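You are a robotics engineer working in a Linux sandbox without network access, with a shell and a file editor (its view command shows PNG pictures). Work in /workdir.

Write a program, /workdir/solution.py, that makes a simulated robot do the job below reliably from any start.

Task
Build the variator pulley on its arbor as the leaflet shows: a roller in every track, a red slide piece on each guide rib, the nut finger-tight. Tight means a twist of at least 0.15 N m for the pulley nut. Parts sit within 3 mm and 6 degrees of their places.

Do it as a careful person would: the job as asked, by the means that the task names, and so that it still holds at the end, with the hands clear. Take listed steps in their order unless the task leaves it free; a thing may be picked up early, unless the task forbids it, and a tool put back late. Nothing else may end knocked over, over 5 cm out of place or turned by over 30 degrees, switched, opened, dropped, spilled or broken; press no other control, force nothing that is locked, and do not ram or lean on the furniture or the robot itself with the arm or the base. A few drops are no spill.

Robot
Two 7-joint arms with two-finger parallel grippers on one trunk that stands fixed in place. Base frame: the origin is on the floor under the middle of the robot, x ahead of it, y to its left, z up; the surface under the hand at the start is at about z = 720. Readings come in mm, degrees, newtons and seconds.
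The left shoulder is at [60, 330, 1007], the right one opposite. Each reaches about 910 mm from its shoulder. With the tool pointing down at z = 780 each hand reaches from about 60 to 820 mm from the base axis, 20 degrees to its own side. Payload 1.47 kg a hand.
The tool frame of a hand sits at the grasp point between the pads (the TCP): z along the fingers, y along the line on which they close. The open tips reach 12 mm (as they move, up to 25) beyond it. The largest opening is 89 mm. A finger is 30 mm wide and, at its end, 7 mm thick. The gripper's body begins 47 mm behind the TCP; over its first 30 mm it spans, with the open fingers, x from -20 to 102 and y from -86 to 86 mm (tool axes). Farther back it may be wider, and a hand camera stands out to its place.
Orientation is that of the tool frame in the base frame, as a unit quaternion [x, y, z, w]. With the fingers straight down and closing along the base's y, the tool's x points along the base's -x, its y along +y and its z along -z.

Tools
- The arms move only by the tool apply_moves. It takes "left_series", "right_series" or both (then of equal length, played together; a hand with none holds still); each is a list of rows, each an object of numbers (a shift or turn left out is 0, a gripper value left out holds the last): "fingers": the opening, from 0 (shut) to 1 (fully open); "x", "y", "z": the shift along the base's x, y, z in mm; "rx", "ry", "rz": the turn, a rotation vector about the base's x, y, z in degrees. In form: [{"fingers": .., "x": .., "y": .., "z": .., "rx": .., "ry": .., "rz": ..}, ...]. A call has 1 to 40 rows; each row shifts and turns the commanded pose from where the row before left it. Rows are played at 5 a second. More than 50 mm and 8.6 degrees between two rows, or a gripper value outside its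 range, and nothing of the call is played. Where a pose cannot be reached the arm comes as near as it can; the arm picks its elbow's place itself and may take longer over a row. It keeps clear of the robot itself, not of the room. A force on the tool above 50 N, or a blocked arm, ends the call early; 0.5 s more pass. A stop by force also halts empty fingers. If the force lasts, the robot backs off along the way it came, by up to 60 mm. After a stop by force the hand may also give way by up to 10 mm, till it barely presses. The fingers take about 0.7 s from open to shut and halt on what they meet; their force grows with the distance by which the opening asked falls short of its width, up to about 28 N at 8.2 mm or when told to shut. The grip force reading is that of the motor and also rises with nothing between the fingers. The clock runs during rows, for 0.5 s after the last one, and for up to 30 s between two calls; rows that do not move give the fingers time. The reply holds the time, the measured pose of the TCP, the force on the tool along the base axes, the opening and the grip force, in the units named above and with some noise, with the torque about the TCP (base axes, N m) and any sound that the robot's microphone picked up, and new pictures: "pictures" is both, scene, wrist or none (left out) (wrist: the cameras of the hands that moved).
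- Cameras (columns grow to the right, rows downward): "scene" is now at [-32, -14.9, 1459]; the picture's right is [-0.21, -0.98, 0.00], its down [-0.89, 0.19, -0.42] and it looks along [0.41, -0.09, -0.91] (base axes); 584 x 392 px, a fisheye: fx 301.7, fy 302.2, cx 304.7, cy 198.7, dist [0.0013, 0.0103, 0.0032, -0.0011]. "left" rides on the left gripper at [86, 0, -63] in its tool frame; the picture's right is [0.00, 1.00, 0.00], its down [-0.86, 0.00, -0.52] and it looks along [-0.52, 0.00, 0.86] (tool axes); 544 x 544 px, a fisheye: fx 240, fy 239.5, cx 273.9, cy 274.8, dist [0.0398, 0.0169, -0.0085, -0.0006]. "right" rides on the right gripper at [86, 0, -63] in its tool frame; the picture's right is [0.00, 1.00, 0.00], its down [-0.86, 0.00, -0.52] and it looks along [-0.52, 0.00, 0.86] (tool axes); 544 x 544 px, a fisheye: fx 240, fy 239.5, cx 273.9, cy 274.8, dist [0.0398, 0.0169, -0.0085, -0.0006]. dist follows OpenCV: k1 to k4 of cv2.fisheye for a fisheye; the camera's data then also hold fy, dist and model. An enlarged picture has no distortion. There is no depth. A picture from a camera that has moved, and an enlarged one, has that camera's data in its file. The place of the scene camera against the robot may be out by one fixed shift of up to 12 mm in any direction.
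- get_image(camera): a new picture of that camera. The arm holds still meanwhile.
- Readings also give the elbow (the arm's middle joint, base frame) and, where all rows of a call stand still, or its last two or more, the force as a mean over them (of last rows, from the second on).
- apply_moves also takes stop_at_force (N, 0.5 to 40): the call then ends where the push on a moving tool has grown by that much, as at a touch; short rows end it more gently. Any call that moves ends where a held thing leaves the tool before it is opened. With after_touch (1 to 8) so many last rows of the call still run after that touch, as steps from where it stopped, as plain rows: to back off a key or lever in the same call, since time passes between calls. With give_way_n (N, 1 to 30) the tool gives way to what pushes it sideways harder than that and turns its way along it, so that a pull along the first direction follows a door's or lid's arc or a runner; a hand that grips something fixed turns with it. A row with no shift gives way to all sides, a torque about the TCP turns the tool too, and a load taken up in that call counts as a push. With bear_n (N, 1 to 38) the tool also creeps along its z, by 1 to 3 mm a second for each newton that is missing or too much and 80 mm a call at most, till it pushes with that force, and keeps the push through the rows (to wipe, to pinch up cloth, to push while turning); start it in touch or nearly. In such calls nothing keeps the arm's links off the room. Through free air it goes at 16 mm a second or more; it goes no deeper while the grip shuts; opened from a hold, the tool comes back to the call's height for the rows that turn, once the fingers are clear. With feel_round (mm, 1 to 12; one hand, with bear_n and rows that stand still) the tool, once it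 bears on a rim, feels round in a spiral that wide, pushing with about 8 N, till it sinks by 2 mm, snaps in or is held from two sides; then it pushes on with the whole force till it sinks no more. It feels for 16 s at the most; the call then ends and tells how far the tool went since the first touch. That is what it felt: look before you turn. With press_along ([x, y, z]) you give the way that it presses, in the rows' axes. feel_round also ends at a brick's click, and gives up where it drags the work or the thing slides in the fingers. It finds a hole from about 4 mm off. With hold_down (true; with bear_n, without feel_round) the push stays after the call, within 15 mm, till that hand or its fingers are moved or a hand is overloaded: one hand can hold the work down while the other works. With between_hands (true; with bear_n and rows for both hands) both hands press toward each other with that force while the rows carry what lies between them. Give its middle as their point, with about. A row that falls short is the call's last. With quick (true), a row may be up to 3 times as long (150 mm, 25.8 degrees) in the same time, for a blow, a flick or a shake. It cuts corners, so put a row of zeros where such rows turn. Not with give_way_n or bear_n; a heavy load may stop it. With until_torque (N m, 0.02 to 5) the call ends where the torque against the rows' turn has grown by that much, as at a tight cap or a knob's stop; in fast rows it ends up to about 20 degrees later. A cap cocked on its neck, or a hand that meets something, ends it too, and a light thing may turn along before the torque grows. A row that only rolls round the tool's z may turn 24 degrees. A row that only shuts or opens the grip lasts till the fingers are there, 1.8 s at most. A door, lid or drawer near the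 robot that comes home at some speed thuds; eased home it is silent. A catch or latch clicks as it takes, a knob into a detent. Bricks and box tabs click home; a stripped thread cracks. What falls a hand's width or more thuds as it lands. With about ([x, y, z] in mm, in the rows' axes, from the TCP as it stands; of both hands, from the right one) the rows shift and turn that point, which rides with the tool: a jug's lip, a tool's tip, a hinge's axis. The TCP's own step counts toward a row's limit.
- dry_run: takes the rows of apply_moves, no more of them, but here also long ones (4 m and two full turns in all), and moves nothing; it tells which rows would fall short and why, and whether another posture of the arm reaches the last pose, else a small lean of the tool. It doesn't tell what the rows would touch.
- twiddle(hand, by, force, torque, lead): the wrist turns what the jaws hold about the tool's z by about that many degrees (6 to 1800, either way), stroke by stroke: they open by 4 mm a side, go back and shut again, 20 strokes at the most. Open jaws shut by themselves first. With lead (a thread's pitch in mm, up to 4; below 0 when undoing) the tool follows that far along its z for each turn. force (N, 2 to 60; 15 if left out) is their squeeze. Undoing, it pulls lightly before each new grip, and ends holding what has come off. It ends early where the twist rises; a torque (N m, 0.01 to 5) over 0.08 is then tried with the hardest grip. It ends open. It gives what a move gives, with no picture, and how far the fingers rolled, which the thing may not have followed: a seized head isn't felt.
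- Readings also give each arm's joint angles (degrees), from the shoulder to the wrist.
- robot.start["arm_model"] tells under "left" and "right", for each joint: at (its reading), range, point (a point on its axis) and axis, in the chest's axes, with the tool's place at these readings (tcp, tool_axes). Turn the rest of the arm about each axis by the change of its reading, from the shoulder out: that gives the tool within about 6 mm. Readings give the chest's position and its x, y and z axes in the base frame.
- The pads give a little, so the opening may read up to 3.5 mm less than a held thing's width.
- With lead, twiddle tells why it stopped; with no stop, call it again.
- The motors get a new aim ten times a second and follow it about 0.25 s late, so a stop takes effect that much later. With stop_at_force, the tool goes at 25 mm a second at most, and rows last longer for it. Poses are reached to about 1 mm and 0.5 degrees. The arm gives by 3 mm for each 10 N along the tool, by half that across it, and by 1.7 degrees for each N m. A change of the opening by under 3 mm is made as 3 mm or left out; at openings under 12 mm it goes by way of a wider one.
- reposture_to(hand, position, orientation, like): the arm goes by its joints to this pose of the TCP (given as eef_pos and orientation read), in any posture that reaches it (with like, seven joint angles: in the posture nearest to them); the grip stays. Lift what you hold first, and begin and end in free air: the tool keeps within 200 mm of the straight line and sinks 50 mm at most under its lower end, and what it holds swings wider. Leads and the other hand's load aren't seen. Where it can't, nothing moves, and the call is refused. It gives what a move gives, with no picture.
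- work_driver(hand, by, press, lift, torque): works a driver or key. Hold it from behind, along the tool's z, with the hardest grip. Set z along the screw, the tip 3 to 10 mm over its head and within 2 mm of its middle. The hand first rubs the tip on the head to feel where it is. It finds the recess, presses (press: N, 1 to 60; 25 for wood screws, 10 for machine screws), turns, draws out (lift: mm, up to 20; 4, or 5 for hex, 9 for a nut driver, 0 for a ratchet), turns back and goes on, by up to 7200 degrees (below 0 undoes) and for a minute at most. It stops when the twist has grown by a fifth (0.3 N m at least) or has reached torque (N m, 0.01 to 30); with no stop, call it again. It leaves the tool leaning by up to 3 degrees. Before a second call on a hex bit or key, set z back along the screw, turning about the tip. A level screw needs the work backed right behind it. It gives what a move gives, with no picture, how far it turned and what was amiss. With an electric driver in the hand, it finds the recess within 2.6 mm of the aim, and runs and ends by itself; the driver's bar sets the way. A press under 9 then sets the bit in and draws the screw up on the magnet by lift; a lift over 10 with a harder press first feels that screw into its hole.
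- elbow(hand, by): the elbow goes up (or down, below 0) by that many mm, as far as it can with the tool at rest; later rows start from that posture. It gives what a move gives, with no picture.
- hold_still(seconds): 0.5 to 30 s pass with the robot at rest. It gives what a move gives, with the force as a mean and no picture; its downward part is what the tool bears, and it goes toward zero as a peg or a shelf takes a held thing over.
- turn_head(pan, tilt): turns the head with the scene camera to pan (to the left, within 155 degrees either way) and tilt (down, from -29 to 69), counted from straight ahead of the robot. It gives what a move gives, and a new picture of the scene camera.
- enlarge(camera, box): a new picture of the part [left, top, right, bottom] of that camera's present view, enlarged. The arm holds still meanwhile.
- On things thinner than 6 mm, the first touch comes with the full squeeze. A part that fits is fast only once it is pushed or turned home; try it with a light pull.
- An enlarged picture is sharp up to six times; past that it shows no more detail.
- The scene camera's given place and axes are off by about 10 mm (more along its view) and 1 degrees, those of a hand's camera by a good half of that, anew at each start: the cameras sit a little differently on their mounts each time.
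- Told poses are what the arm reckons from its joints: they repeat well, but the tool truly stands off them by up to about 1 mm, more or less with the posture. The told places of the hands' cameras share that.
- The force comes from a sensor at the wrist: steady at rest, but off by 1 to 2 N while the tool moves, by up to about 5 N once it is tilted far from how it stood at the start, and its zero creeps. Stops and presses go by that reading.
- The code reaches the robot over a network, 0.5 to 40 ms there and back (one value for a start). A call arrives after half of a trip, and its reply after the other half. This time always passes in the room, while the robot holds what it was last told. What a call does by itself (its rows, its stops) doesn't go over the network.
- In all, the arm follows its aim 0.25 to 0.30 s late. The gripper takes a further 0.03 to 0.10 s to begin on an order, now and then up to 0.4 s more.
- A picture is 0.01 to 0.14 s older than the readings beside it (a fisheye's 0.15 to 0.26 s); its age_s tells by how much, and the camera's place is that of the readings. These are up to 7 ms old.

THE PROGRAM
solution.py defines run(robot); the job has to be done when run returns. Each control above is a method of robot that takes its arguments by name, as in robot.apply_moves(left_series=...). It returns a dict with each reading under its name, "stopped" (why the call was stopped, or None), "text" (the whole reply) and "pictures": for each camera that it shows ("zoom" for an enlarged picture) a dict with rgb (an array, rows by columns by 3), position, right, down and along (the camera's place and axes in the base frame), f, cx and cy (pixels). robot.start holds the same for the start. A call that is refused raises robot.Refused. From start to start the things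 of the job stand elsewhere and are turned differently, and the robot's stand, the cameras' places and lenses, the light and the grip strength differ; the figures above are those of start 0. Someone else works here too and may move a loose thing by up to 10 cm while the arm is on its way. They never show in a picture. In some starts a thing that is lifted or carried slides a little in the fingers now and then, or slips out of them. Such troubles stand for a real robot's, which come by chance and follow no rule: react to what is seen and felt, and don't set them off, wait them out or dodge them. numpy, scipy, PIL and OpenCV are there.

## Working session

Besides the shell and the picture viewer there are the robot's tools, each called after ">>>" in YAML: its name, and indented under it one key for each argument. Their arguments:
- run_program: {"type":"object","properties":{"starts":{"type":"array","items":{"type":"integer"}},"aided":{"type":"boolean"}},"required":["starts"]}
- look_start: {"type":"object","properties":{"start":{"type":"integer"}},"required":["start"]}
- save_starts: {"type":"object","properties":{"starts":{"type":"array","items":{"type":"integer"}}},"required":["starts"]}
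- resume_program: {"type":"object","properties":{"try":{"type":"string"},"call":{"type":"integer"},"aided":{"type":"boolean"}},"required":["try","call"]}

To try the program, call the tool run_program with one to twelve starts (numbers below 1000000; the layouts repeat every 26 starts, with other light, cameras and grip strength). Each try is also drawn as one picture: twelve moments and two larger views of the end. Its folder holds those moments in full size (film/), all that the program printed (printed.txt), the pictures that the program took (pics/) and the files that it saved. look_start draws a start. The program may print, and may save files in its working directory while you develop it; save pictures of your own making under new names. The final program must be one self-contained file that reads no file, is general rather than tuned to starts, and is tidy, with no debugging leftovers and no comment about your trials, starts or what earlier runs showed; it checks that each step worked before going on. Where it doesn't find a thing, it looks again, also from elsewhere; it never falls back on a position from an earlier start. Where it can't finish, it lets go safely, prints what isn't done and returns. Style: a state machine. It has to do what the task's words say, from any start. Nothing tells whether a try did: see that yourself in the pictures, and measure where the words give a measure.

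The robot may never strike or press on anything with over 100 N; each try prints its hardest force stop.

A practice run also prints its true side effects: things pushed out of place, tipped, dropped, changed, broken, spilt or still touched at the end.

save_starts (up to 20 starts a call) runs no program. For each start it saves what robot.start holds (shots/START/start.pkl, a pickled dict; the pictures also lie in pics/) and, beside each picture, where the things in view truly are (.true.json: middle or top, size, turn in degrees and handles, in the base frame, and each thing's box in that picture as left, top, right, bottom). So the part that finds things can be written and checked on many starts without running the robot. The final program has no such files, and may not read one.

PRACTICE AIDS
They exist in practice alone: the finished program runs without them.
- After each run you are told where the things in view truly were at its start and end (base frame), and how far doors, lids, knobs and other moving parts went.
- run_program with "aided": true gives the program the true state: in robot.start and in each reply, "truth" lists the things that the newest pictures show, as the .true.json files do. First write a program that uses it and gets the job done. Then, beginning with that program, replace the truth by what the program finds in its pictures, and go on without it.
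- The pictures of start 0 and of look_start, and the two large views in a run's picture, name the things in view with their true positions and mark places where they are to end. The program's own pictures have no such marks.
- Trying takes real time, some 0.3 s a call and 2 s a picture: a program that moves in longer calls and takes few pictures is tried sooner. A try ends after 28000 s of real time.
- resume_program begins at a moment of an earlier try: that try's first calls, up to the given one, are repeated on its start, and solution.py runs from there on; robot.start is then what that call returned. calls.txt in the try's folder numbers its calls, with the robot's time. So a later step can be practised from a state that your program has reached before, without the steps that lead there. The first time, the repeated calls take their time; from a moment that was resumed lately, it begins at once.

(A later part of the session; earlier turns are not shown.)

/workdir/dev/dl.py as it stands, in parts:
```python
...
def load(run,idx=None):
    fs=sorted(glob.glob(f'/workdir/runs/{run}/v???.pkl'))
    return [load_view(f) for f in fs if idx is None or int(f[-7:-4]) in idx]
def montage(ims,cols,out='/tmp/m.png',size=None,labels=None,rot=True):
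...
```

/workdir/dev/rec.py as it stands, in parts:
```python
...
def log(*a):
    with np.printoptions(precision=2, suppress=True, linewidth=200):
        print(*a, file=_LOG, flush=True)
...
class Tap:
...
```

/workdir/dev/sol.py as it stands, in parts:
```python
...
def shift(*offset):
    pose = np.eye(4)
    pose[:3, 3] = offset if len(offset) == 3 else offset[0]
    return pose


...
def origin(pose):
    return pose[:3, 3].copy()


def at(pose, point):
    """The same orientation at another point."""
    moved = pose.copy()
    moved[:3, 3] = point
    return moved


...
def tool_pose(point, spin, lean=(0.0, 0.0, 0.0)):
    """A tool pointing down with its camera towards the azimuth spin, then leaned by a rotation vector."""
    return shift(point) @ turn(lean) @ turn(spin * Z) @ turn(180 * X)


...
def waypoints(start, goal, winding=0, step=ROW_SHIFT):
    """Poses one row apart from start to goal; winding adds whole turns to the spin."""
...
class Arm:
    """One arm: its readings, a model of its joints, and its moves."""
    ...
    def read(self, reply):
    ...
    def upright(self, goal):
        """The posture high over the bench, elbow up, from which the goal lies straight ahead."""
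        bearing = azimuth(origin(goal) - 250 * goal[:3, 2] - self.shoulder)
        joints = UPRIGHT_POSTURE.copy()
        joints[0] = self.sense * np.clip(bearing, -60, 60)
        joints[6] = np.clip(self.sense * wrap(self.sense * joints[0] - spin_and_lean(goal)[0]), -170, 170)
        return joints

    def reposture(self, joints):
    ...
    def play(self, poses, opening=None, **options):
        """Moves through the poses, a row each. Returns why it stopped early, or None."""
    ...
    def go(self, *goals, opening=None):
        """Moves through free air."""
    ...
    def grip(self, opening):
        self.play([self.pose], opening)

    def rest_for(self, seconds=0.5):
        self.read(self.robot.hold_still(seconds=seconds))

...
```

```bash
cd /workdir && cat dev/src/30_arm.py dev/rec.py dev/exp_survey.py dev/build.py dev/dl.py
```

```text
# ---------------------------------------------------------------- arms

ROW_SHIFT, ROW_TURN = 45.0, 8.0
UPRIGHT_POSTURE = np.array([0.0, -8.0, 0.0, 126.0, 0.0, 62.0, 0.0])


class Trouble(Exception):
    """A step did not go as planned; the state machine takes a fresh look."""


def waypoints(start, goal, winding=0, step=ROW_SHIFT):
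    """Poses one row apart from start to goal; winding adds whole turns to the spin."""
    (spin0, lean0), (spin1, lean1) = spin_and_lean(start), spin_and_lean(goal)
    spin = wrap(spin1 - spin0) + 360 * winding
    swing = abs(spin) + np.linalg.norm(lean1 - lean0)
    count = max(1, math.ceil(distance(start, goal) / step), math.ceil(swing / ROW_TURN))
    return [tool_pose(origin(start) + t * (origin(goal) - origin(start)), spin0 + t * spin,
                      lean0 + t * (lean1 - lean0)) for t in np.arange(1, count + 1) / count]


class Arm:
    """One arm: its readings, a model of its joints, and its moves."""

    def __init__(self, robot, name):
        self.robot, self.name = robot, name
        model = robot.start["arm_model"][name]
        chest = np.array(robot.start["chest position"])
        self.rest = np.array(model["at"])
        self.limits = np.array(model["range"])
        self.pivots, self.axes = np.array(model["point"]) + chest, unit(model["axis"])
        self.rest_pose = shift(np.array(model["tcp"]) + chest)
        self.rest_pose[:3, :3] = Rotation.from_matrix(np.transpose(model["tool_axes"])).as_matrix()
        self.shoulder = self.pivots[0]
        self.sense = np.sign(self.axes[0, 2])
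        self.lens = robot.start["pictures"][name]
        self.read(robot.start)
        self.mounts = [inverse(self.pose) @ told_pose(self.lens)]
        self.mount_error = np.eye(4)

    def read(self, reply):
        name = self.name
        self.pose = shift(reply[name + "_eef_pos"])
        self.pose[:3, :3] = Rotation.from_quat(reply[name + "_orientation"]).as_matrix()
        self.joints = np.array(reply[name + "_joint angles"])
        self.force = np.array(reply[name + "_force"])
        self.torque = np.array(reply[name + "_wrist_torque"])
        self.opening = reply[name + "_grip_width"]
        self.squeeze = reply[name + "_grasp_force"]
        return reply

    def forward(self, joints):
        """The tool's pose at these joint angles, and the Jacobian."""
        carried, pivots, axes = np.eye(4), np.empty((7, 3)), np.empty((7, 3))
        for i in range(7):
            pivots[i], axes[i] = place(carried, self.pivots[i]), carried[:3, :3] @ self.axes[i]
            joint = turn((joints[i] - self.rest[i]) * self.axes[i])
            joint[:3, 3] = self.pivots[i] - joint[:3, :3] @ self.pivots[i]
            carried = carried @ joint
        pose = carried @ self.rest_pose
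        return pose, np.vstack([np.cross(axes, origin(pose) - pivots).T, 300 * axes.T])

    def follow(self, joints, poses):
        """The joint angles after following the poses with least joint motion; None where that fails."""
        joints = np.array(joints, float)
        for goal in poses:
            for _ in range(12):
                pose, jacobian = self.forward(joints)
                miss = np.r_[origin(goal) - origin(pose), 300 * np.radians(rotation_vector(goal @ inverse(pose)))]
                if np.linalg.norm(miss) < 0.7:
                    break
                joints += np.degrees(jacobian.T @ np.linalg.solve(jacobian @ jacobian.T + 25 * np.eye(6), miss))
            else:
                return None
            clear = np.minimum(joints - self.limits[:, 0], self.limits[:, 1] - joints)
            if clear.min() < 3 or joints[3] < 26:
                return None
        return joints

    def route(self, joints, start, goals):
        """Rows' poses through the goals and the joint angles at the end, or None if out of reach."""
        poses = []
        for goal in goals:
            spin = wrap(spin_and_lean(goal)[0] - spin_and_lean(start)[0])
            for winding in (0, -np.sign(spin)):
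                leg = waypoints(start, goal, winding)
                after = self.follow(joints, leg)
                if after is not None:
                    break
            else:
                return None
            poses, joints, start = poses + leg, after, goal
        return poses, joints

    def upright(self, goal):
        """The posture high over the bench, elbow up, from which the goal lies straight ahead."""
        bearing = azimuth(origin(goal) - 250 * goal[:3, 2] - self.shoulder)
        joints = UPRIGHT_POSTURE.copy()
        joints[0] = self.sense * np.clip(bearing, -60, 60)
        joints[6] = np.clip(self.sense * wrap(self.sense * joints[0] - spin_and_lean(goal)[0]), -170, 170)
        return joints

    def reposture(self, joints):
        pose = self.forward(joints)[0]
        quaternion = Rotation.from_matrix(pose[:3, :3]).as_quat()
        try:
            self.read(self.robot.reposture_to(hand=self.name, position=origin(pose).tolist(),
                                              orientation=quaternion.tolist(), like=joints.tolist()))
        except self.robot.Refused as refusal:
            raise Trouble(f"the {self.name} arm cannot change its posture: {refusal}")

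    def play(self, poses, opening=None, **options):
        """Moves through the poses, a row each. Returns why it stopped early, or None."""
        for first in range(0, len(poses), 40):
            rows, aim = [], self.pose
            for pose in poses[first:first + 40]:
                step = np.r_[origin(pose) - origin(aim), rotation_vector(pose @ inverse(aim))]
                rows.append(dict(zip(("x", "y", "z", "rx", "ry", "rz"), step.round(4).tolist())))
                aim = pose
            if opening is not None:
                rows[0]["fingers"] = float(np.clip(opening / FULL_OPENING, 0, 1))
            reply = self.read(self.robot.apply_moves(**{self.name + "_series": rows}, **options))
            askew = np.linalg.norm(rotation_vector(self.pose @ inverse(aim)))
            if reply["stopped"] or distance(self.pose, aim) > 4 or askew > 3:
                return reply["stopped"] or "it fell short"
        return None

    def go(self, *goals, opening=None):
        """Moves through free air."""
        route = self.route(self.joints, self.pose, goals)
        if route is None:
            raise Trouble(f"the {self.name} arm has no way to {origin(goals[-1]).round()}")
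        stop = self.play(route[0], opening)
        if stop:
            raise Trouble(f"the {self.name} arm stopped: {stop}")

    def feel(self, goal, force, step=2.0):
        """Moves slowly to the goal. Returns whether it met something on the way."""
        return bool(self.play(waypoints(self.pose, goal, step=step), stop_at_force=force))

    def grip(self, opening):
        self.play([self.pose], opening)

    def rest_for(self, seconds=0.5):
        self.read(self.robot.hold_still(seconds=seconds))

    def mount(self):
        """The camera's told pose in the tool frame."""
        mounts = np.array(self.mounts)
        mount = shift(mounts[:, :3, 3].mean(0))
        mount[:3, :3] = Rotation.from_matrix(mounts[:, :3, :3]).mean().as_matrix()
        return mount

    def look(self, points, margin=0.0):
        """An enlarged picture of the points, with a margin in mm around them."""
        camera = self.pose @ self.mount() @ self.mount_error
        local = place(inverse(camera), np.reshape(points, (-1, 3)))
        pixels = fisheye_pixels(self.lens, local)
        half = np.ptp(pixels, axis=0).max() / 2 + margin * self.lens["f"] / np.linalg.norm(local, axis=1).min()
        half = np.clip(half, 44, 170)
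        size = self.lens["rgb"].shape[1::-1]
        middle = np.clip((pixels.min(0) + pixels.max(0)) / 2, half, np.subtract(size, half + 1))
        frame = np.r_[middle - half, middle + half].round().astype(int).tolist()
        picture = self.robot.enlarge(camera=self.name, box=frame)["pictures"]["zoom"]
        view = View(picture, self.mount_error)
        self.mounts.append(inverse(self.pose) @ view.told)
        view.tool, view.opening = view.told @ inverse(self.mount()), self.opening
        return view
import pickle as _pickle, os as _os, time as _time
_LOG = open('log.txt', 'w')
_CALLS = open('moves.txt', 'w')
def log(*a):
    with np.printoptions(precision=2, suppress=True, linewidth=200):
        print(*a, file=_LOG, flush=True)
_NV = [0]
def save_view(v, **k):
    _NV[0] += 1
    jpg = cv2.imencode('.jpg', v.rgb, [cv2.IMWRITE_JPEG_QUALITY, 97, cv2.IMWRITE_JPEG_SAMPLING_FACTOR, cv2.IMWRITE_JPEG_SAMPLING_FACTOR_444])[1]
    _pickle.dump(dict(jpg=jpg, f=v.f, centre=v.centre, told=v.told, pose=v.pose, tool=v.tool, opening=v.opening, **k), open('v%03d.pkl' % _NV[0], 'wb'))
    return _NV[0]
class Tap:
    def __init__(s, robot):
        s._r = robot; s.start = robot.start; s.Refused = robot.Refused; s.n = 0; s.truth = robot.start.get('truth'); s.clock = 0
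    def __getattr__(s, name):
        def call(**k):
            try:
                r = getattr(s._r, name)(**k)
            except s.Refused as e:
                s.n += 1; print(s.n, name, 'REFUSED', e, file=_CALLS, flush=True); raise
            s.n += 1
            if r.get('truth'): s.truth = r['truth']
            s.clock = r.get('clock', s.clock)
            h = k.get('hand') or k.get('camera') or ('left' if 'left_series' in k else 'right' if 'right_series' in k else getattr(s, 'h', 'left'))
            s.h = h
            a = {x: y for x, y in k.items() if not x.endswith('series')}
            rows = k.get(h + '_series')
            if rows: a['rows'] = len(rows); a['sum'] = [round(sum(w.get(c, 0) for w in rows), 1) for c in ('x', 'y', 'z', 'rx', 'ry', 'rz')]; a['f'] = [round(w['fingers'] * 88.8, 1) for w in rows if 'fingers' in w]
            extra = [l for l in r['text'].split('\n') if not l.startswith(('left_', 'right_', 'clock', 'chest', 'head pan')) and 'joints allow' not in l and 'times; it has' not in l]
            print(s.n, s.clock, name, h, a, '->', *[r.get(h + x) for x in ('_eef_pos', '_force', '_wrist_torque', '_grip_width', '_grasp_force', '_joint angles') if h + x in r], ' | '.join(extra), file=_CALLS, flush=True)
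            return r
        return call
def eye_pose(arm, point, spin, dist, a, b, lean=(0,0,0)):
    pose = tool_pose((0,0,0), spin, lean)
    d = pose[:3,:3] @ unit([-math.tan(math.radians(a)), math.tan(math.radians(b)), 1])
    return at(pose, np.array(point) - dist*d - pose[:3,:3] @ origin(arm.mount()))
def run(robot):
    robot = Tap(robot)
    L, R = Arm(robot, 'left'), Arm(robot, 'right')
    TT = {}
    def note():
        for t in robot.truth: TT[t['name'], tuple(t['centre'])] = t
    for A, s in ((L, 1), (R, -1)):
        A.spin = 120*s
        A.home = tool_pose((400, 430*s, 1000), A.spin)
    order = (L, R) if L.pose[1,3] + R.pose[1,3] < 0 else (R, L)
    for A in order: A.reposture(A.upright(A.home)); A.go(A.home)
    for A in order:
        A.rest_for()
        V = [A.look([place(A.pose, [0, sy*44, -4])], 38) for sy in (-1, 1)]
        for v in V: save_view(v, tag='finger', arm=A.name)
        M, sc = true_mount(V, A.mount()); A.mount_error = inverse(A.mount()) @ M
        log(A.name, origin(A.mount_error), rotation_vector(A.mount_error), sc)
    r = robot.turn_head(pan=0, tilt=50); note()
    _pickle.dump(r['pictures']['scene'], open('scene.pkl', 'wb'))
    ay = [t for t in TT.values() if t['name'] == 'pulley arbor'][0]['centre'][1]
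    for A in (L, R):
        k = 0
        for y in np.arange(-595, 700, 170):
            if (y > 0) != (A is L) or not -440 < y - ay < 420: continue
            k += 1
            for x in (450, 620, 790)[::(-1)**(k+1)]:
                try: A.go(eye_pose(A, (x, y, 728), A.spin*1.25, 350, 18, 0))
                except Trouble as e: log(e); continue
                A.rest_for(); v = A.look([(x, y, 728)], 118); note(); save_view(v, tag='tile', arm=A.name, P=(x, y, 728))
        A.go(A.home)
    for A in (L, R):
        for t in list(TT.values()):
            P = np.array(t['centre'])
            if (P[1] > 0) != (A is L) or t['name'] not in ('pulley nut', 'steel sleeve', 'roller weight', 'slide piece', 'pulley washer', 'sliding pulley', 'ramp plate', 'pulley arbor'): continue
            big = t['size'][0] > 50
            for b in (-20, 20):
                for tilt in (0, 10, 20):
                    out = unit((P - A.shoulder) * [1, 1, 0])
                    g = eye_pose(A, P, azimuth(out) + A.spin*1.15, 250 if big else 225, 25, b, tilt*np.cross(-Z, out))
                    if A.route(A.joints, A.pose, [g]): break
                try: A.go(g)
                except Trouble as e: log(e); continue
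                A.rest_for(); v = A.look([P], 80 if big else 45); save_view(v, tag=t['name'], arm=A.name, P=P, t=t, truth=robot.truth)
        A.go(A.home)
    _pickle.dump(list(TT.values()), open('truth.pkl', 'wb'))
import glob,sys
src=[open(f).read().strip('\n') for f in sorted(glob.glob('/workdir/dev/src/*.py'))]
open('/workdir/dev/sol.py','w').write('\n\n\n'.join(src)+'\n')
src+=[open(f).read().strip('\n') for f in sys.argv[1:]]
open('/workdir/solution.py','w').write('\n\n\n'.join(src)+'\n')
"""dev helpers: load saved views, draw overlays"""
import sys,glob,pickle,time
sys.path.insert(0,'/workdir/dev')
from sol import *
import sol
np.set_printoptions(precision=2,suppress=True,linewidth=200)
def load_view(f):
    d=pickle.load(open(f,'rb'))
    v=View.__new__(View); v.__dict__.update(d); v.rgb=cv2.imdecode(d['jpg'],1); v.gradients={}; v.n=int(f[-7:-4]); v.cache={}
    return v
def load(run,idx=None):
    fs=sorted(glob.glob(f'/workdir/runs/{run}/v???.pkl'))
    return [load_view(f) for f in fs if idx is None or int(f[-7:-4]) in idx]
def montage(ims,cols,out='/tmp/m.png',size=None,labels=None,rot=True):
    R=[]
    for i,im in enumerate(ims):
        im=np.ascontiguousarray(im[::-1,::-1]) if rot else im.copy()
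        if size: im=cv2.resize(im,(size,int(size*im.shape[0]/im.shape[1])),interpolation=cv2.INTER_AREA if size<im.shape[1] else cv2.INTER_CUBIC)
        if labels: cv2.putText(im,str(labels[i]),(3,14),0,0.5,(0,0,0),3); cv2.putText(im,str(labels[i]),(3,14),0,0.5,(255,255,0),1)
        R.append(im)
    while len(R)%cols: R.append(R[0]*0)
    cv2.imwrite(out,np.vstack([np.hstack(R[i:i+cols]) for i in range(0,len(R),cols)])[...,::-1])
def overlay(v,items,k=1,step=0.5,screens=(),gain=1.0):
    im=cv2.resize(v.rgb,None,fx=k,fy=k,interpolation=cv2.INTER_CUBIC)
    if gain!=1: im=(255*(im/255.)**(1/gain)).astype(np.uint8)
    C=[(0,255,0),(255,0,255),(255,255,0),(0,255,255),(255,128,0)]
    for j,(sh,p) in enumerate(items):
        _,px,_=visible_edges(sh,p,v,[s for s in screens if s[1] is not p],step)
        for u in (px+0.5)*k-0.5: im[int(round(u[1])),int(round(u[0]))]=C[j%5]
    return im
```

```bash
cd /workdir && cat dev/t_loc.py dev/t_spot.py dev/lst.py; ls runs shots | head -80; python3 dev/lst.py 0; ls start0/pics
```

```text
from dl import *
K={'pulley nut':NUT,'steel sleeve':SLEEVE,'roller weight':ROLLER,'slide piece':SLIDE,'pulley washer':WASHER,'sliding pulley':PULLEY,'ramp plate':PLATE,'pulley arbor':ARBOR}
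def groups(s):
    G={}
    for v in load(f'015_start{s}'):
        if v.tag in K: G.setdefault((v.tag,tuple(v.P)),[]).append(v)
    return G
if __name__=='__main__':
  rng=np.random.default_rng(0);out=[];ims=[];lab=[]
  for s in (0,3,5,7,9,13,18,20):
    for (n,P),V in groups(s).items():
        k=K[n];t0=time.time();ray=unit(origin(V[0].pose)-P)
        p,sc=locate(k,np.array(P)+rng.uniform(-3,3,3)+ray*rng.uniform(-7,7),V);e=place(p,k.shape.middle)-P
        out.append((s,n,P,p,sc,e,angle(p[:3,2],Z),V[0].t['tilt'],time.time()-t0,len(V)))
        for v in V: v.cache={};v.gradients={}
  pickle.dump(out,open('/tmp/loc.pkl','wb'))
  for n in K:
    R=[o for o in out if o[1]==n]
    print(n,len(R),'score',np.percentile([o[4] for o in R],[0,10,50,100]),'err',np.percentile([np.linalg.norm(o[5]) for o in R],[50,90,100]),'t %.1f'%np.mean([o[8] for o in R]))
    for o in R:
        if np.linalg.norm(o[5])>2.5 or (n!='roller weight' and abs(min(o[6],180-o[6])-min(o[7],180-o[7]))>3): print('   ',o[0],np.array(o[2]),'%.2f'%o[4],o[5],round(o[6]),o[7],o[9])
from t_loc import *
R={n:[[],[],[]] for n in K}
for s in (0,3,5,7,9,13,18,20):
    V=load(f'015_start{s}');T=pickle.load(open(f'../runs/015_start{s}/truth.pkl','rb'))
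    for v in V:
        for t in getattr(v,'truth',[]):
            if t not in T: T.append(t)
    g={a:grey_of([v for v in V if v.tag=='finger' and v.arm==a]) for a in ('left','right')}
    for v in V:
        if v.tag!='tile': continue
        v.grey=g[v.arm]
        for n,k in K.items():
            F=spots(k,v,np.array(v.P,float),115);names=('pulley nut','steel sleeve') if k.colour=='steel' else (n,)
            C=np.unique([t['centre'] for t in T if t['name'] in names],axis=0)
            big=np.array([t['centre'] for t in T if t['name'] in ('sliding pulley','ramp plate','pulley arbor')])
            for p,w in F:
                if np.linalg.norm((C-p)[:,:2],axis=1).min()>(35 if k.big else 12) and (k.colour!='steel' or np.linalg.norm((big-p)[:,:2],axis=1).min()>75): R[n][2].append(round(w,1))
            for c in np.unique([t['centre'] for t in T if t['name']==n],axis=0):
                if np.linalg.norm((c-v.P)[:2])<105:
                    d,w=min([(np.linalg.norm((c-p)[:2]),w) for p,w in F]+[(99,0)]);R[n][0].append(d);R[n][1].append(w)
        v.cache={};v.gradients={}
for n,(d,w,f) in R.items(): print(n,len(d),'dist',np.sort(d)[-4:],'like',np.sort(w)[:4],'false',sorted(f)[::-1][:12],len(f))
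import json,glob,pickle,sys
for s in map(int,sys.argv[1:]):
    seen={}
    for f in glob.glob(f'shots/{s}/pics/*.true.json'):
        for t in json.load(open(f))['things']:
            seen[(t['name'],tuple(t['centre']))]=t
    d=pickle.load(open(f'shots/{s}/start.pkl','rb'))
    print('== start',s,d['left_eef_pos'],d['right_eef_pos'],d['head pan, tilt'], d['chest position'])
    for k in sorted(seen):
        t=seen[k]
        print('  ',t['name'],[int(c) for c in t['centre']],[int(c) for c in t['size']],int(t['yaw']),t['tilt'],[int(c) for c in t['foot_top_z']], {a:b for a,b in t.items() if a not in('name','centre','size','yaw','tilt','foot_top_z','box')} or '')
runs:
003_start1
004_start0
005_start0
006_start0
008_start0
008_start1
008_start15
009_start0
010_start16
011_start11
011_start24
011_start50
012_start11
012_start24
013_start24
014_start11
014_start37
015_start0
015_start13
015_start18
015_start20
015_start3
015_start5
015_start7
015_start9

shots:
0
1
10
11
12
13
14
15
16
17
18
19
2
20
21
22
23
24
25
26
3
4
44
5
52
6
7
70
8
9
== start 0 [388.7, 47.4, 1078.6] [447.0, -358.5, 1008.0] [-12.0, 65.3] [0.1, 0.2, 1007.0]
   pulley arbor [721, -94, 769] [130, 140, 98] 95 0 [720, 818] 
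   pulley nut [788, -398, 732] [25, 25, 13] 69 31 [719, 745] 
   pulley washer [773, -315, 737] [26, 26, 2] -102 0 [736, 738] 
   pulley washer [784, -261, 737] [26, 26, 2] -102 0 [736, 738] 
   ramp plate [814, 148, 741] [90, 90, 11] -80 0 [736, 747] 
   roller weight [540, -379, 728] [13, 16, 16] -126 0 [720, 736] 
   roller weight [558, -274, 736] [13, 16, 16] -108 6 [727, 745] 
   roller weight [597, -271, 738] [13, 16, 16] 170 18 [727, 748] 
   roller weight [602, -302, 736] [13, 16, 16] -102 115 [725, 747] 
   roller weight [680, -271, 736] [13, 16, 16] 159 6 [727, 745] 
   roller weight [687, -353, 736] [13, 16, 16] 104 6 [727, 745] 
   slide piece [730, -336, 736] [11, 13, 16] 113 0 [728, 744] 
   slide piece [739, -373, 736] [11, 13, 16] 65 0 [728, 744] 
   slide piece [768, -201, 725] [11, 13, 16] 79 90 [720, 731] 
   sliding pulley [663, 201, 746] [100, 100, 30] -115 24 [704, 788] 
   steel sleeve [639, -229, 745] [20, 20, 30] 80 14 [728, 762] 
000_left.json
000_left.png
000_right.json
000_right.png
000_scene.json
000_scene.png
```

View /workdir/start0/pics/000_scene.png

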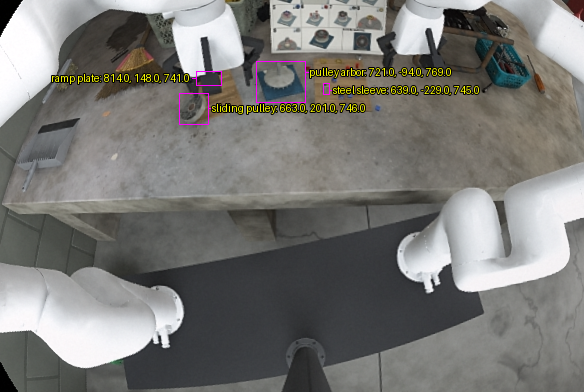

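```bash
cd /workdir/dev && cat > /tmp/a.py <<'E'
from dl import *
ims=[];lab=[]
for s in (0,3,5,7,9,13,18,20):
    p=pickle.load(open(f'../runs/015_start{s}/scene.pkl','rb'))
    ims.append(cv2.resize(p['rgb'][90:290,110:500],None,fx=2,fy=2,interpolation=cv2.INTER_CUBIC));lab.append(s)
montage(ims,2,labels=lab,rot=False)
E
PYTHONPATH=. python3 /tmp/a.py; cd ..; python3 - <<'E'
import json,glob,pickle,sys
import numpy as np
for s in range(26):
    seen={}
    for f in glob.glob(f'shots/{s}/pics/*.true.json'):
        for t in json.load(open(f))['things']:
            seen[(t['name'],tuple(t['centre']))]=t
    o=[]
    for n in ('pulley arbor','sliding pulley','ramp plate','pulley washer','steel sleeve','pulley nut'):
        for k,t in seen.items():
            if k[0]==n: o.append(f"{n.split()[-1][:3]}{[int(c) for c in t['centre']]}t{t['tilt']}".replace(' ',''))
    print(s,*o, 'sl',[t['tilt'] for k,t in seen.items() if k[0]=='slide piece'],'ro',[t['tilt'] for k,t in seen.items() if k[0]=='roller weight'])
E
```

```text
0 arb[721,-94,769]t0 pul[663,201,746]t24 pla[814,148,741]t0 was[784,-261,737]t0 was[773,-315,737]t0 sle[639,-229,745]t14 nut[788,-398,732]t31 sl [90, 0, 0] ro [18, 0, 115, 6, 6, 6]
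1 arb[655,135,769]t0 pul[595,342,749]t18 pla[751,348,741]t0 was[757,-34,737]t0 was[751,-89,737]t0 sle[544,-168,735]t0 nut[694,-85,734]t0 sl [90, 0, 0] ro [6, 90, 170, 14, 6, 6]
2 arb[675,-136,769]t0 pul[715,130,751]t0 pla[836,43,741]t0 was[783,-295,737]t0 was[773,-349,737]t0 sle[584,-252,745]t0 nut[720,-385,734]t0 sl [0, 0, 90] ro [6, 0, 6, 0, 6, 6]
3 arb[669,101,769]t0 pul[562,286,748]t17 pla[726,292,741]t0 was[785,-51,737]t0 was[791,-106,737]t0 sle[671,-147,743]t0 nut[562,-128,732]t33 sl [0, 90] ro [90, 109, 31, 90, 6, 6]
4 arb[646,136,769]t0 pul[547,368,751]t5 pla[680,327,741]t0 was[727,-47,737]t0 was[721,-102,737]t0 sle[469,-90,730]t90 nut[726,-197,733]t37 sl [0, 0, 90] ro [49, 0, 94, 6, 0, 6]
5 arb[684,-135,769]t0 pul[616,135,739]t15 pla[808,65,741]t0 was[760,-316,737]t0 was[748,-369,737]t0 sle[489,-379,730]t90 nut[646,-448,731]t26 sl [0, 11] ro [0, 112, 71, 90, 6, 6]
6 arb[698,-27,769]t0 pul[620,268,740]t16 pla[800,170,741]t0 was[771,-211,737]t0 was[760,-265,737]t0 sle[612,-244,745]t16 nut[559,-127,731]t27 sl [0, 0, 0] ro [6, 6, 1, 90, 6, 13]
7 arb[697,-95,769]t0 pul[645,145,744]t5 pla[818,177,741]t0 was[731,-309,737]t0 sle[595,-394,730]t90 nut[662,-379,734]t0 sl [16, 17, 0] ro [0, 14, 90, 109, 6, 6]
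8 arb[702,160,769]t0 pul[457,324,738]t10 pla[666,356,741]t0 was[738,6,737]t0 was[744,-48,737]t0 sle[521,35,730]t90 nut[703,-138,734]t0 sl [0, 0, 90] ro [19, 45, 15, 16, 6, 6]
9 arb[685,208,769]t0 pul[598,438,744]t6 pla[770,418,741]t0 was[748,45,737]t0 was[741,-9,737]t0 sle[750,-73,743]t0 nut[582,-92,730]t20 sl [90, 0, 0] ro [53, 19, 6, 0, 6, 6]
10 arb[676,181,769]t0 pul[537,464,745]t7 pla[691,379,741]t0 was[705,18,737]t0 was[706,-37,737]t0 sle[562,-98,745]t1 nut[628,-34,734]t0 sl [12, 0, 0] ro [6, 90, 90, 0, 0, 0]
11 arb[635,166,769]t0 pul[596,339,751]t0 pla[709,426,741]t0 was[701,13,737]t0 was[700,-42,737]t0 sle[645,-52,743]t0 nut[512,-114,736]t8 sl [0, 0] ro [6, 6, 6, 6, 6, 90]
12 arb[726,-63,769]t0 pul[625,164,744]t4 pla[805,150,741]t0 was[748,-216,737]t0 was[743,-271,737]t0 sle[554,-183,745]t0 nut[523,-349,731]t25 sl [90, 0, 0] ro [6, 6, 6, 0, 36, 161]
13 arb[682,347,769]t0 pul[461,448,739]t15 pla[656,527,741]t0 was[757,184,737]t0 was[767,130,737]t0 sle[727,88,743]t0 nut[777,73,734]t0 sl [90, 0, 0] ro [6, 6, 0, 18, 135, 90]
14 arb[720,-56,769]t0 pul[632,253,744]t22 pla[757,131,741]t0 was[758,-214,737]t0 was[752,-269,737]t0 sle[736,-386,730]t90 nut[611,-307,737]t10 sl [0, 12, 0] ro [0, 90, 0, 15, 6, 0]
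15 arb[620,230,769]t0 pul[465,427,748]t18 pla[621,412,741]t0 was[690,68,737]t0 was[691,13,737]t0 sle[443,10,730]t90 nut[555,111,726]t0 sl [0, 90, 90] ro [6, 6, 16, 6, 0, 16]
16 arb[585,55,769]t0 pul[450,267,739]t15 pla[658,280,741]t0 was[712,-92,737]t0 was[714,-147,737]t0 sle[633,-202,743]t0 nut[704,-219,734]t0 sl [0, 0, 0] ro [6, 6, 6, 116, 6, 0]
17 arb[625,70,769]t0 pul[512,336,741]t18 pla[704,258,741]t0 was[720,-82,737]t0 was[718,-137,737]t0 sle[735,-210,743]t0 nut[728,-39,731]t25 sl [0, 0, 0] ro [0, 122, 6, 6, 6]
18 arb[758,-6,769]t0 pul[567,270,740]t16 pla[775,224,741]t0 was[774,-160,737]t0 was[771,-215,737]t0 sle[770,-273,743]t0 nut[578,-162,737]t0 sl [0, 90, 14] ro [6, 0, 90, 7, 107, 6]
19 arb[633,128,769]t0 pul[537,402,740]t17 pla[727,331,741]t0 was[735,-20,737]t0 was[737,-75,737]t0 sle[634,-65,743]t0 nut[514,-93,734]t0 sl [0, 0, 0] ro [6, 90, 96, 6, 1, 0]
20 arb[682,16,769]t0 pul[585,264,741]t17 pla[783,248,741]t0 was[713,-140,737]t0 was[707,-195,737]t0 sle[663,-185,743]t0 nut[733,-264,731]t25 sl [0, 0, 20] ro [96, 6, 0, 6, 6, 6]
21 arb[708,111,769]t0 pul[662,402,739]t16 pla[853,306,741]t0 was[759,-107,737]t0 sle[594,-78,743]t0 nut[673,-77,734]t0 sl [0, 0, 17] ro [6, 6, 6, 148, 6, 0]
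22 arb[660,133,769]t0 pul[503,301,751]t0 pla[645,352,741]t0 was[749,-7,737]t0 was[757,-62,737]t0 sle[703,-55,743]t0 nut[662,-179,726]t0 sl [0, 0, 0] ro [6, 6, 6, 6, 90, 6]
23 arb[664,178,769]t0 pul[464,425,739]t16 pla[663,372,741]t0 was[701,4,737]t0 was[701,-51,737]t0 sle[605,-40,743]t0 nut[532,46,731]t27 sl [90, 0, 0] ro [90, 97, 6, 171, 45, 174]
24 arb[615,209,769]t0 pul[479,428,751]t0 pla[612,413,741]t0 was[755,66,737]t0 sle[621,95,730]t90 nut[679,-41,734]t0 sl [0, 12, 0] ro [6, 6, 6, 116, 6]
25 arb[635,96,769]t0 pul[523,320,751]t2 pla[649,352,741]t0 was[712,-61,737]t0 was[712,-116,737]t0 sle[709,-199,743]t0 nut[477,-114,731]t23 sl [0, 13, 0] ro [90, 61, 6, 6, 0, 6]Traceback (most recent call last):
  File "/tmp/a.py", line 1, in <module>
    from dl import *
  File "/workdir/dev/dl.py", line 4, in <module>
    from sol import *
  File "/workdir/dev/sol.py", line 10, in <module>
    import cv2
ModuleNotFoundError: No module named 'cv2'
```

View /tmp/m.png

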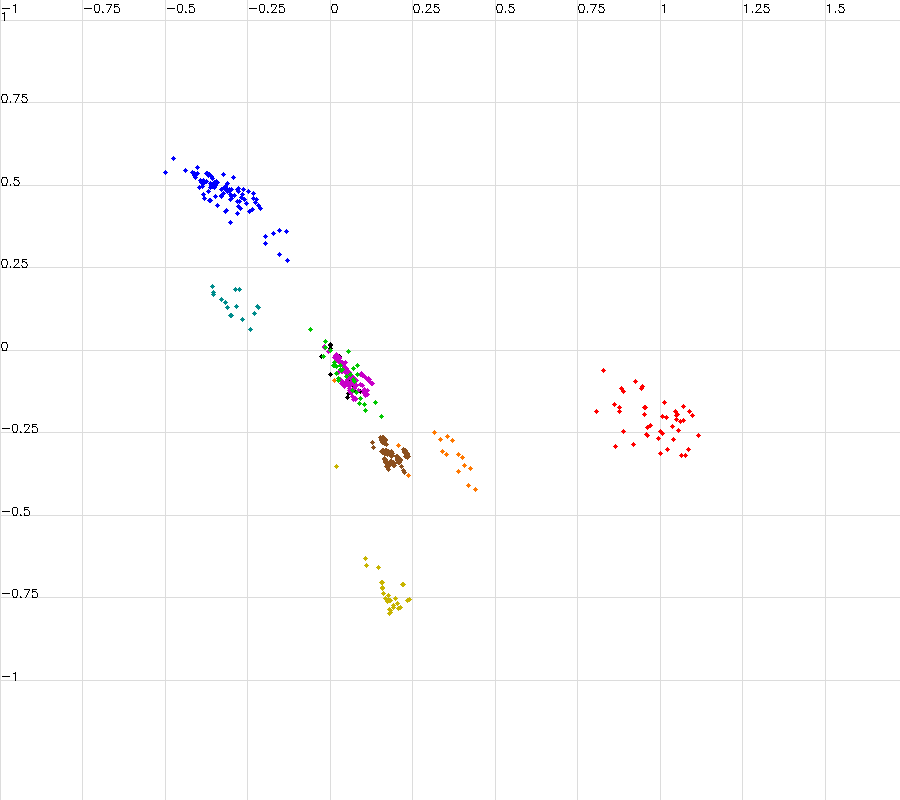

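```bash
cd /workdir/dev && echo $PYTHONPATH && cat > /workdir/dev/py <<'E'
#!/bin/bash
cd /workdir/dev && exec python3 -c "from dl import *
$(cat)" "$@"
E
chmod +x /workdir/dev/py; /workdir/dev/py < /tmp/a.py
```

```text
(no output)
```

View /tmp/m.png

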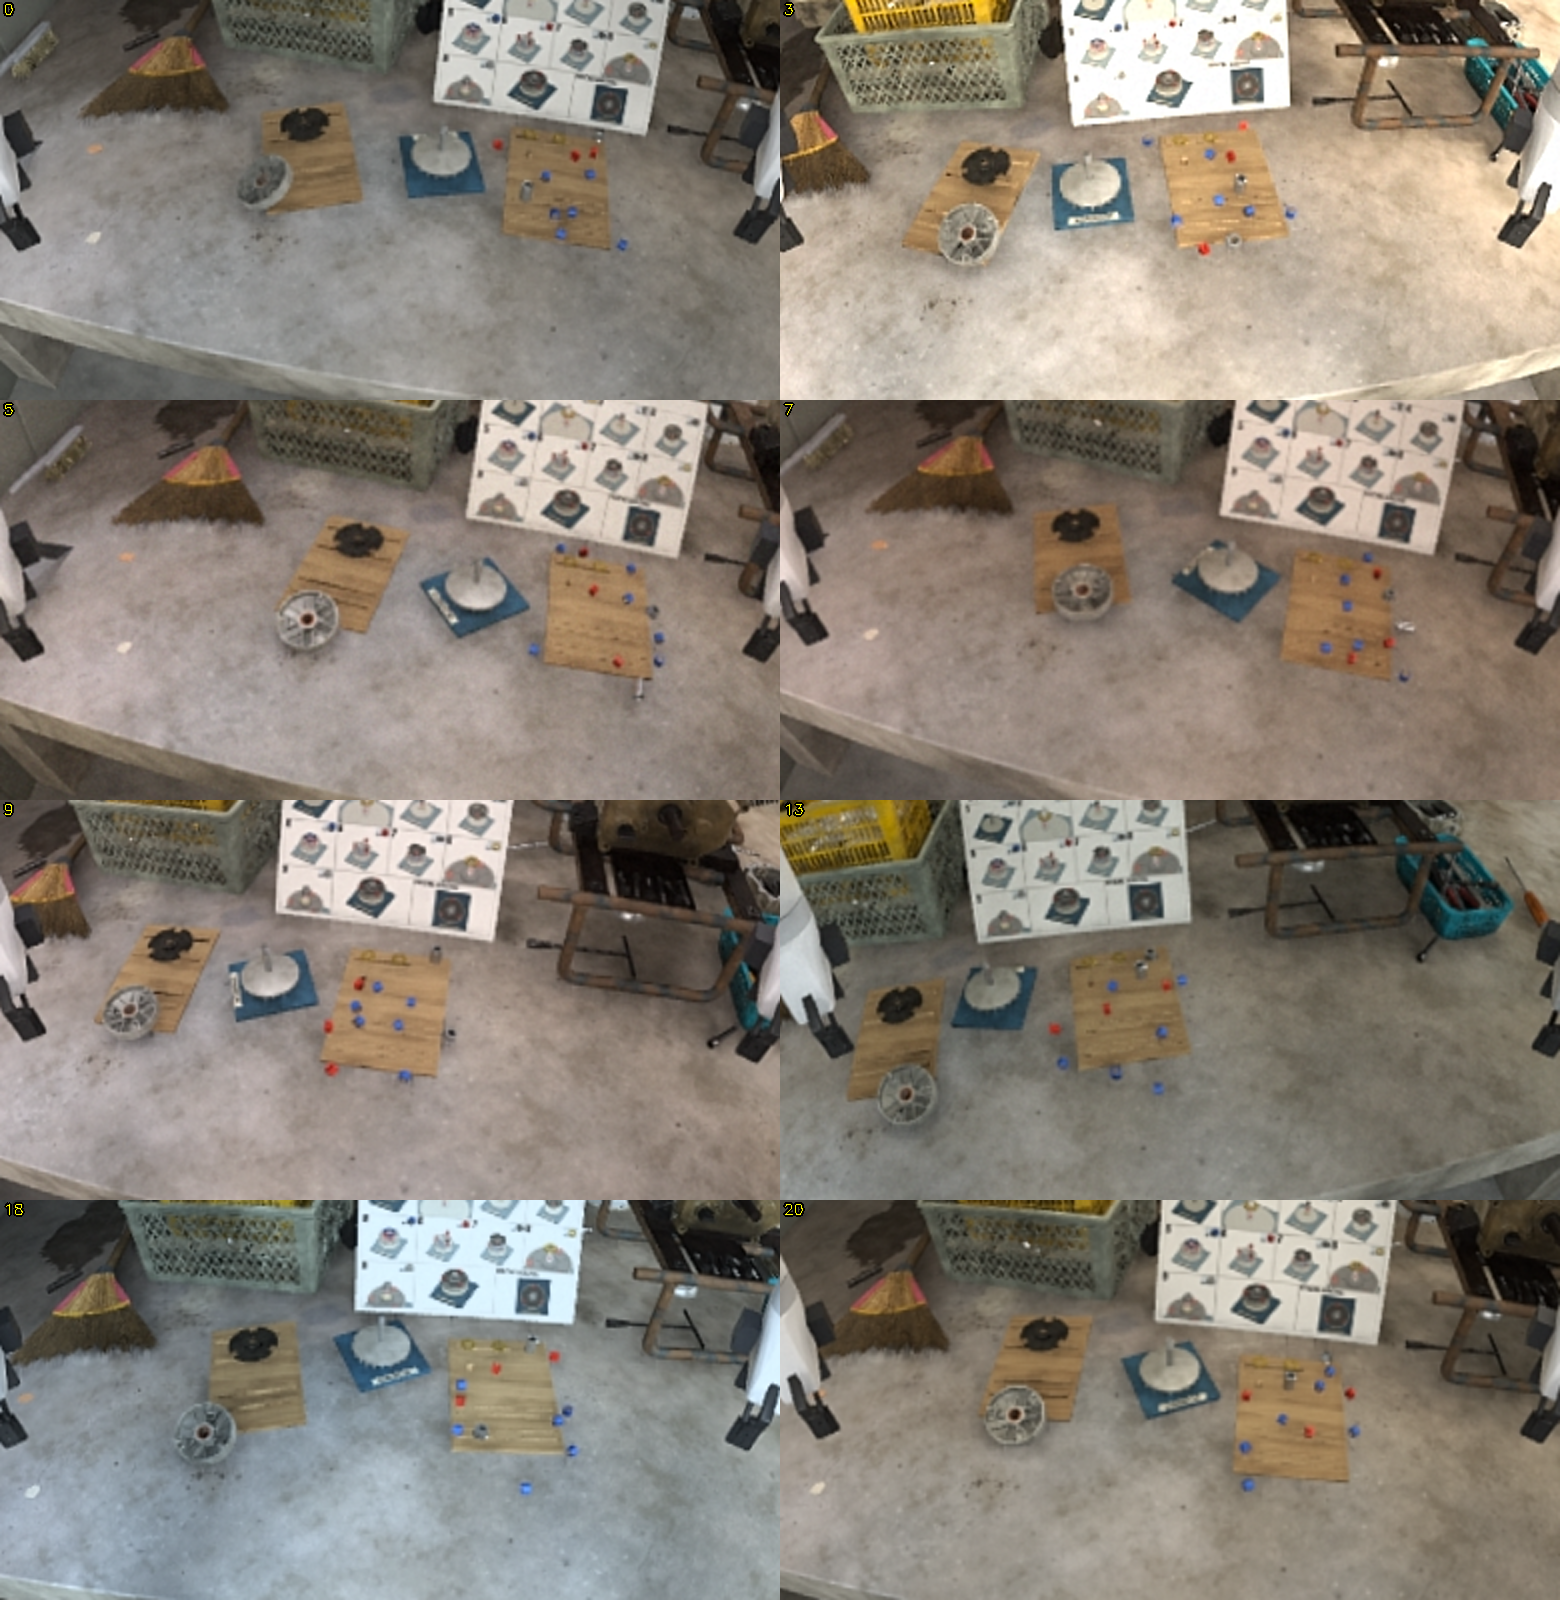

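```bash
cd /workdir && cat > dev/exp_arbor.py <<'E'
def run(robot):
    robot = Tap(robot)
    L, R = Arm(robot, 'left'), Arm(robot, 'right')
    for A, s in ((L, 1), (R, -1)):
        A.home = tool_pose((400, 430*s, 1000), 120*s)
    order = (L, R) if L.pose[1,3] + R.pose[1,3] < 0 else (R, L)
    for A in order: A.reposture(A.upright(A.home)); A.go(A.home)
    robot.turn_head(pan=0, tilt=50)
    t=[t for t in robot.truth if t['name']=='pulley arbor'][0]; log(t)
    x,y,_=t['centre']
    A=L
    A.go(tool_pose((x,y,880),110),opening=40); A.go(tool_pose((x,y,793),110))
    r=robot.elbow(hand='left',by=300); A.read(r)
    A.rest_for(); A.grip(0); A.rest_for()
    for k in range(3):
        A.play([shift(0,0,3)@A.pose]); A.rest_for()
    A.play(waypoints(A.pose, shift(-50,0,0)@A.pose, step=10)); A.rest_for()
    A.play(waypoints(A.pose, at(A.pose,[*origin(A.pose)[:2],793]), step=3)); A.rest_for()
    for k in range(3):
        A.play(waypoints(A.pose, shift(-20,0,0)@A.pose, step=5)); A.rest_for()
    A.grip(40); A.go(shift(0,0,90)@A.pose); A.go(A.home)
    robot.turn_head(pan=0, tilt=50)
E
python3 dev/build.py dev/rec.py dev/exp_arbor.py
```

```text
(no output)
```

>>> run_program:
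  starts: [22]
  aided: true

```text
start 22: the program crashed; ended at 42 s after 29 calls; force stops 0; side effects: none; picture: runs/016_start22/film.png
truly, at the start (base frame, mm): pulley arbor middle [660.0, 133.0, 769.0], turned -79.0 degrees; pulley washer middle [749.0, -7.0, 737.0], turned -82.0 degrees; pulley washer middle [757.0, -62.0, 737.0], turned -82.0 degrees; steel sleeve middle [703.0, -55.0, 743.0], turned 49.0 degrees; sliding pulley middle [503.0, 301.0, 751.0], turned -29.0 degrees; roller weight middle [623.0, 5.0, 736.0], turned 97.0 degrees; roller weight middle [635.0, -107.0, 736.0], turned -72.0 degrees; roller weight middle [665.0, -95.0, 736.0], turned -149.0 degrees; roller weight middle [667.0, -19.0, 736.0], turned -140.0 degrees; roller weight middle [523.0, -114.0, 726.0], turned 32.0 degrees; roller weight middle [533.0, -58.0, 736.0], turned -173.0 degrees; slide piece middle [581.0, -188.0, 728.0], turned 3.0 degrees; slide piece middle [802.0, -153.0, 728.0], turned -18.0 degrees; slide piece middle [752.0, -120.0, 736.0], turned -148.0 degrees; ramp plate middle [645.0, 352.0, 741.0], turned -87.0 degrees; pulley nut middle [662.0, -179.0, 726.0], turned 151.0 degrees
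truly, at the end (base frame, mm): pulley arbor middle [561.0, 124.0, 769.0], turned -80.0 degrees; pulley washer middle [749.0, -7.0, 737.0], turned -82.0 degrees; pulley washer middle [757.0, -62.0, 737.0], turned -82.0 degrees; steel sleeve middle [703.0, -55.0, 743.0], turned 49.0 degrees; sliding pulley middle [503.0, 301.0, 751.0], turned -29.0 degrees; roller weight middle [623.0, 5.0, 736.0], turned 97.0 degrees; roller weight middle [635.0, -107.0, 736.0], turned -72.0 degrees; roller weight middle [665.0, -95.0, 736.0], turned -149.0 degrees; roller weight middle [667.0, -19.0, 736.0], turned -140.0 degrees; roller weight middle [523.0, -114.0, 726.0], turned 32.0 degrees; roller weight middle [533.0, -58.0, 736.0], turned -173.0 degrees; slide piece middle [581.0, -188.0, 728.0], turned 3.0 degrees; slide piece middle [802.0, -153.0, 728.0], turned -18.0 degrees; slide piece middle [752.0, -120.0, 736.0], turned -148.0 degrees; ramp plate middle [645.0, 352.0, 741.0], turned -87.0 degrees; pulley nut middle [662.0, -179.0, 726.0], turned 151.0 degrees
Traceback (most recent call last):
  File "solution.py", line 881, in run
    A.grip(40); A.go(shift(0,0,90)@A.pose); A.go(A.home)
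                ~~~~^^^^^^^^^^^^^^^^^^^^^^
  File "solution.py", line 790, in go
    raise Trouble(f"the {self.name} arm stopped: {stop}")
<run_path>.Trouble: the left arm stopped: it fell short
```

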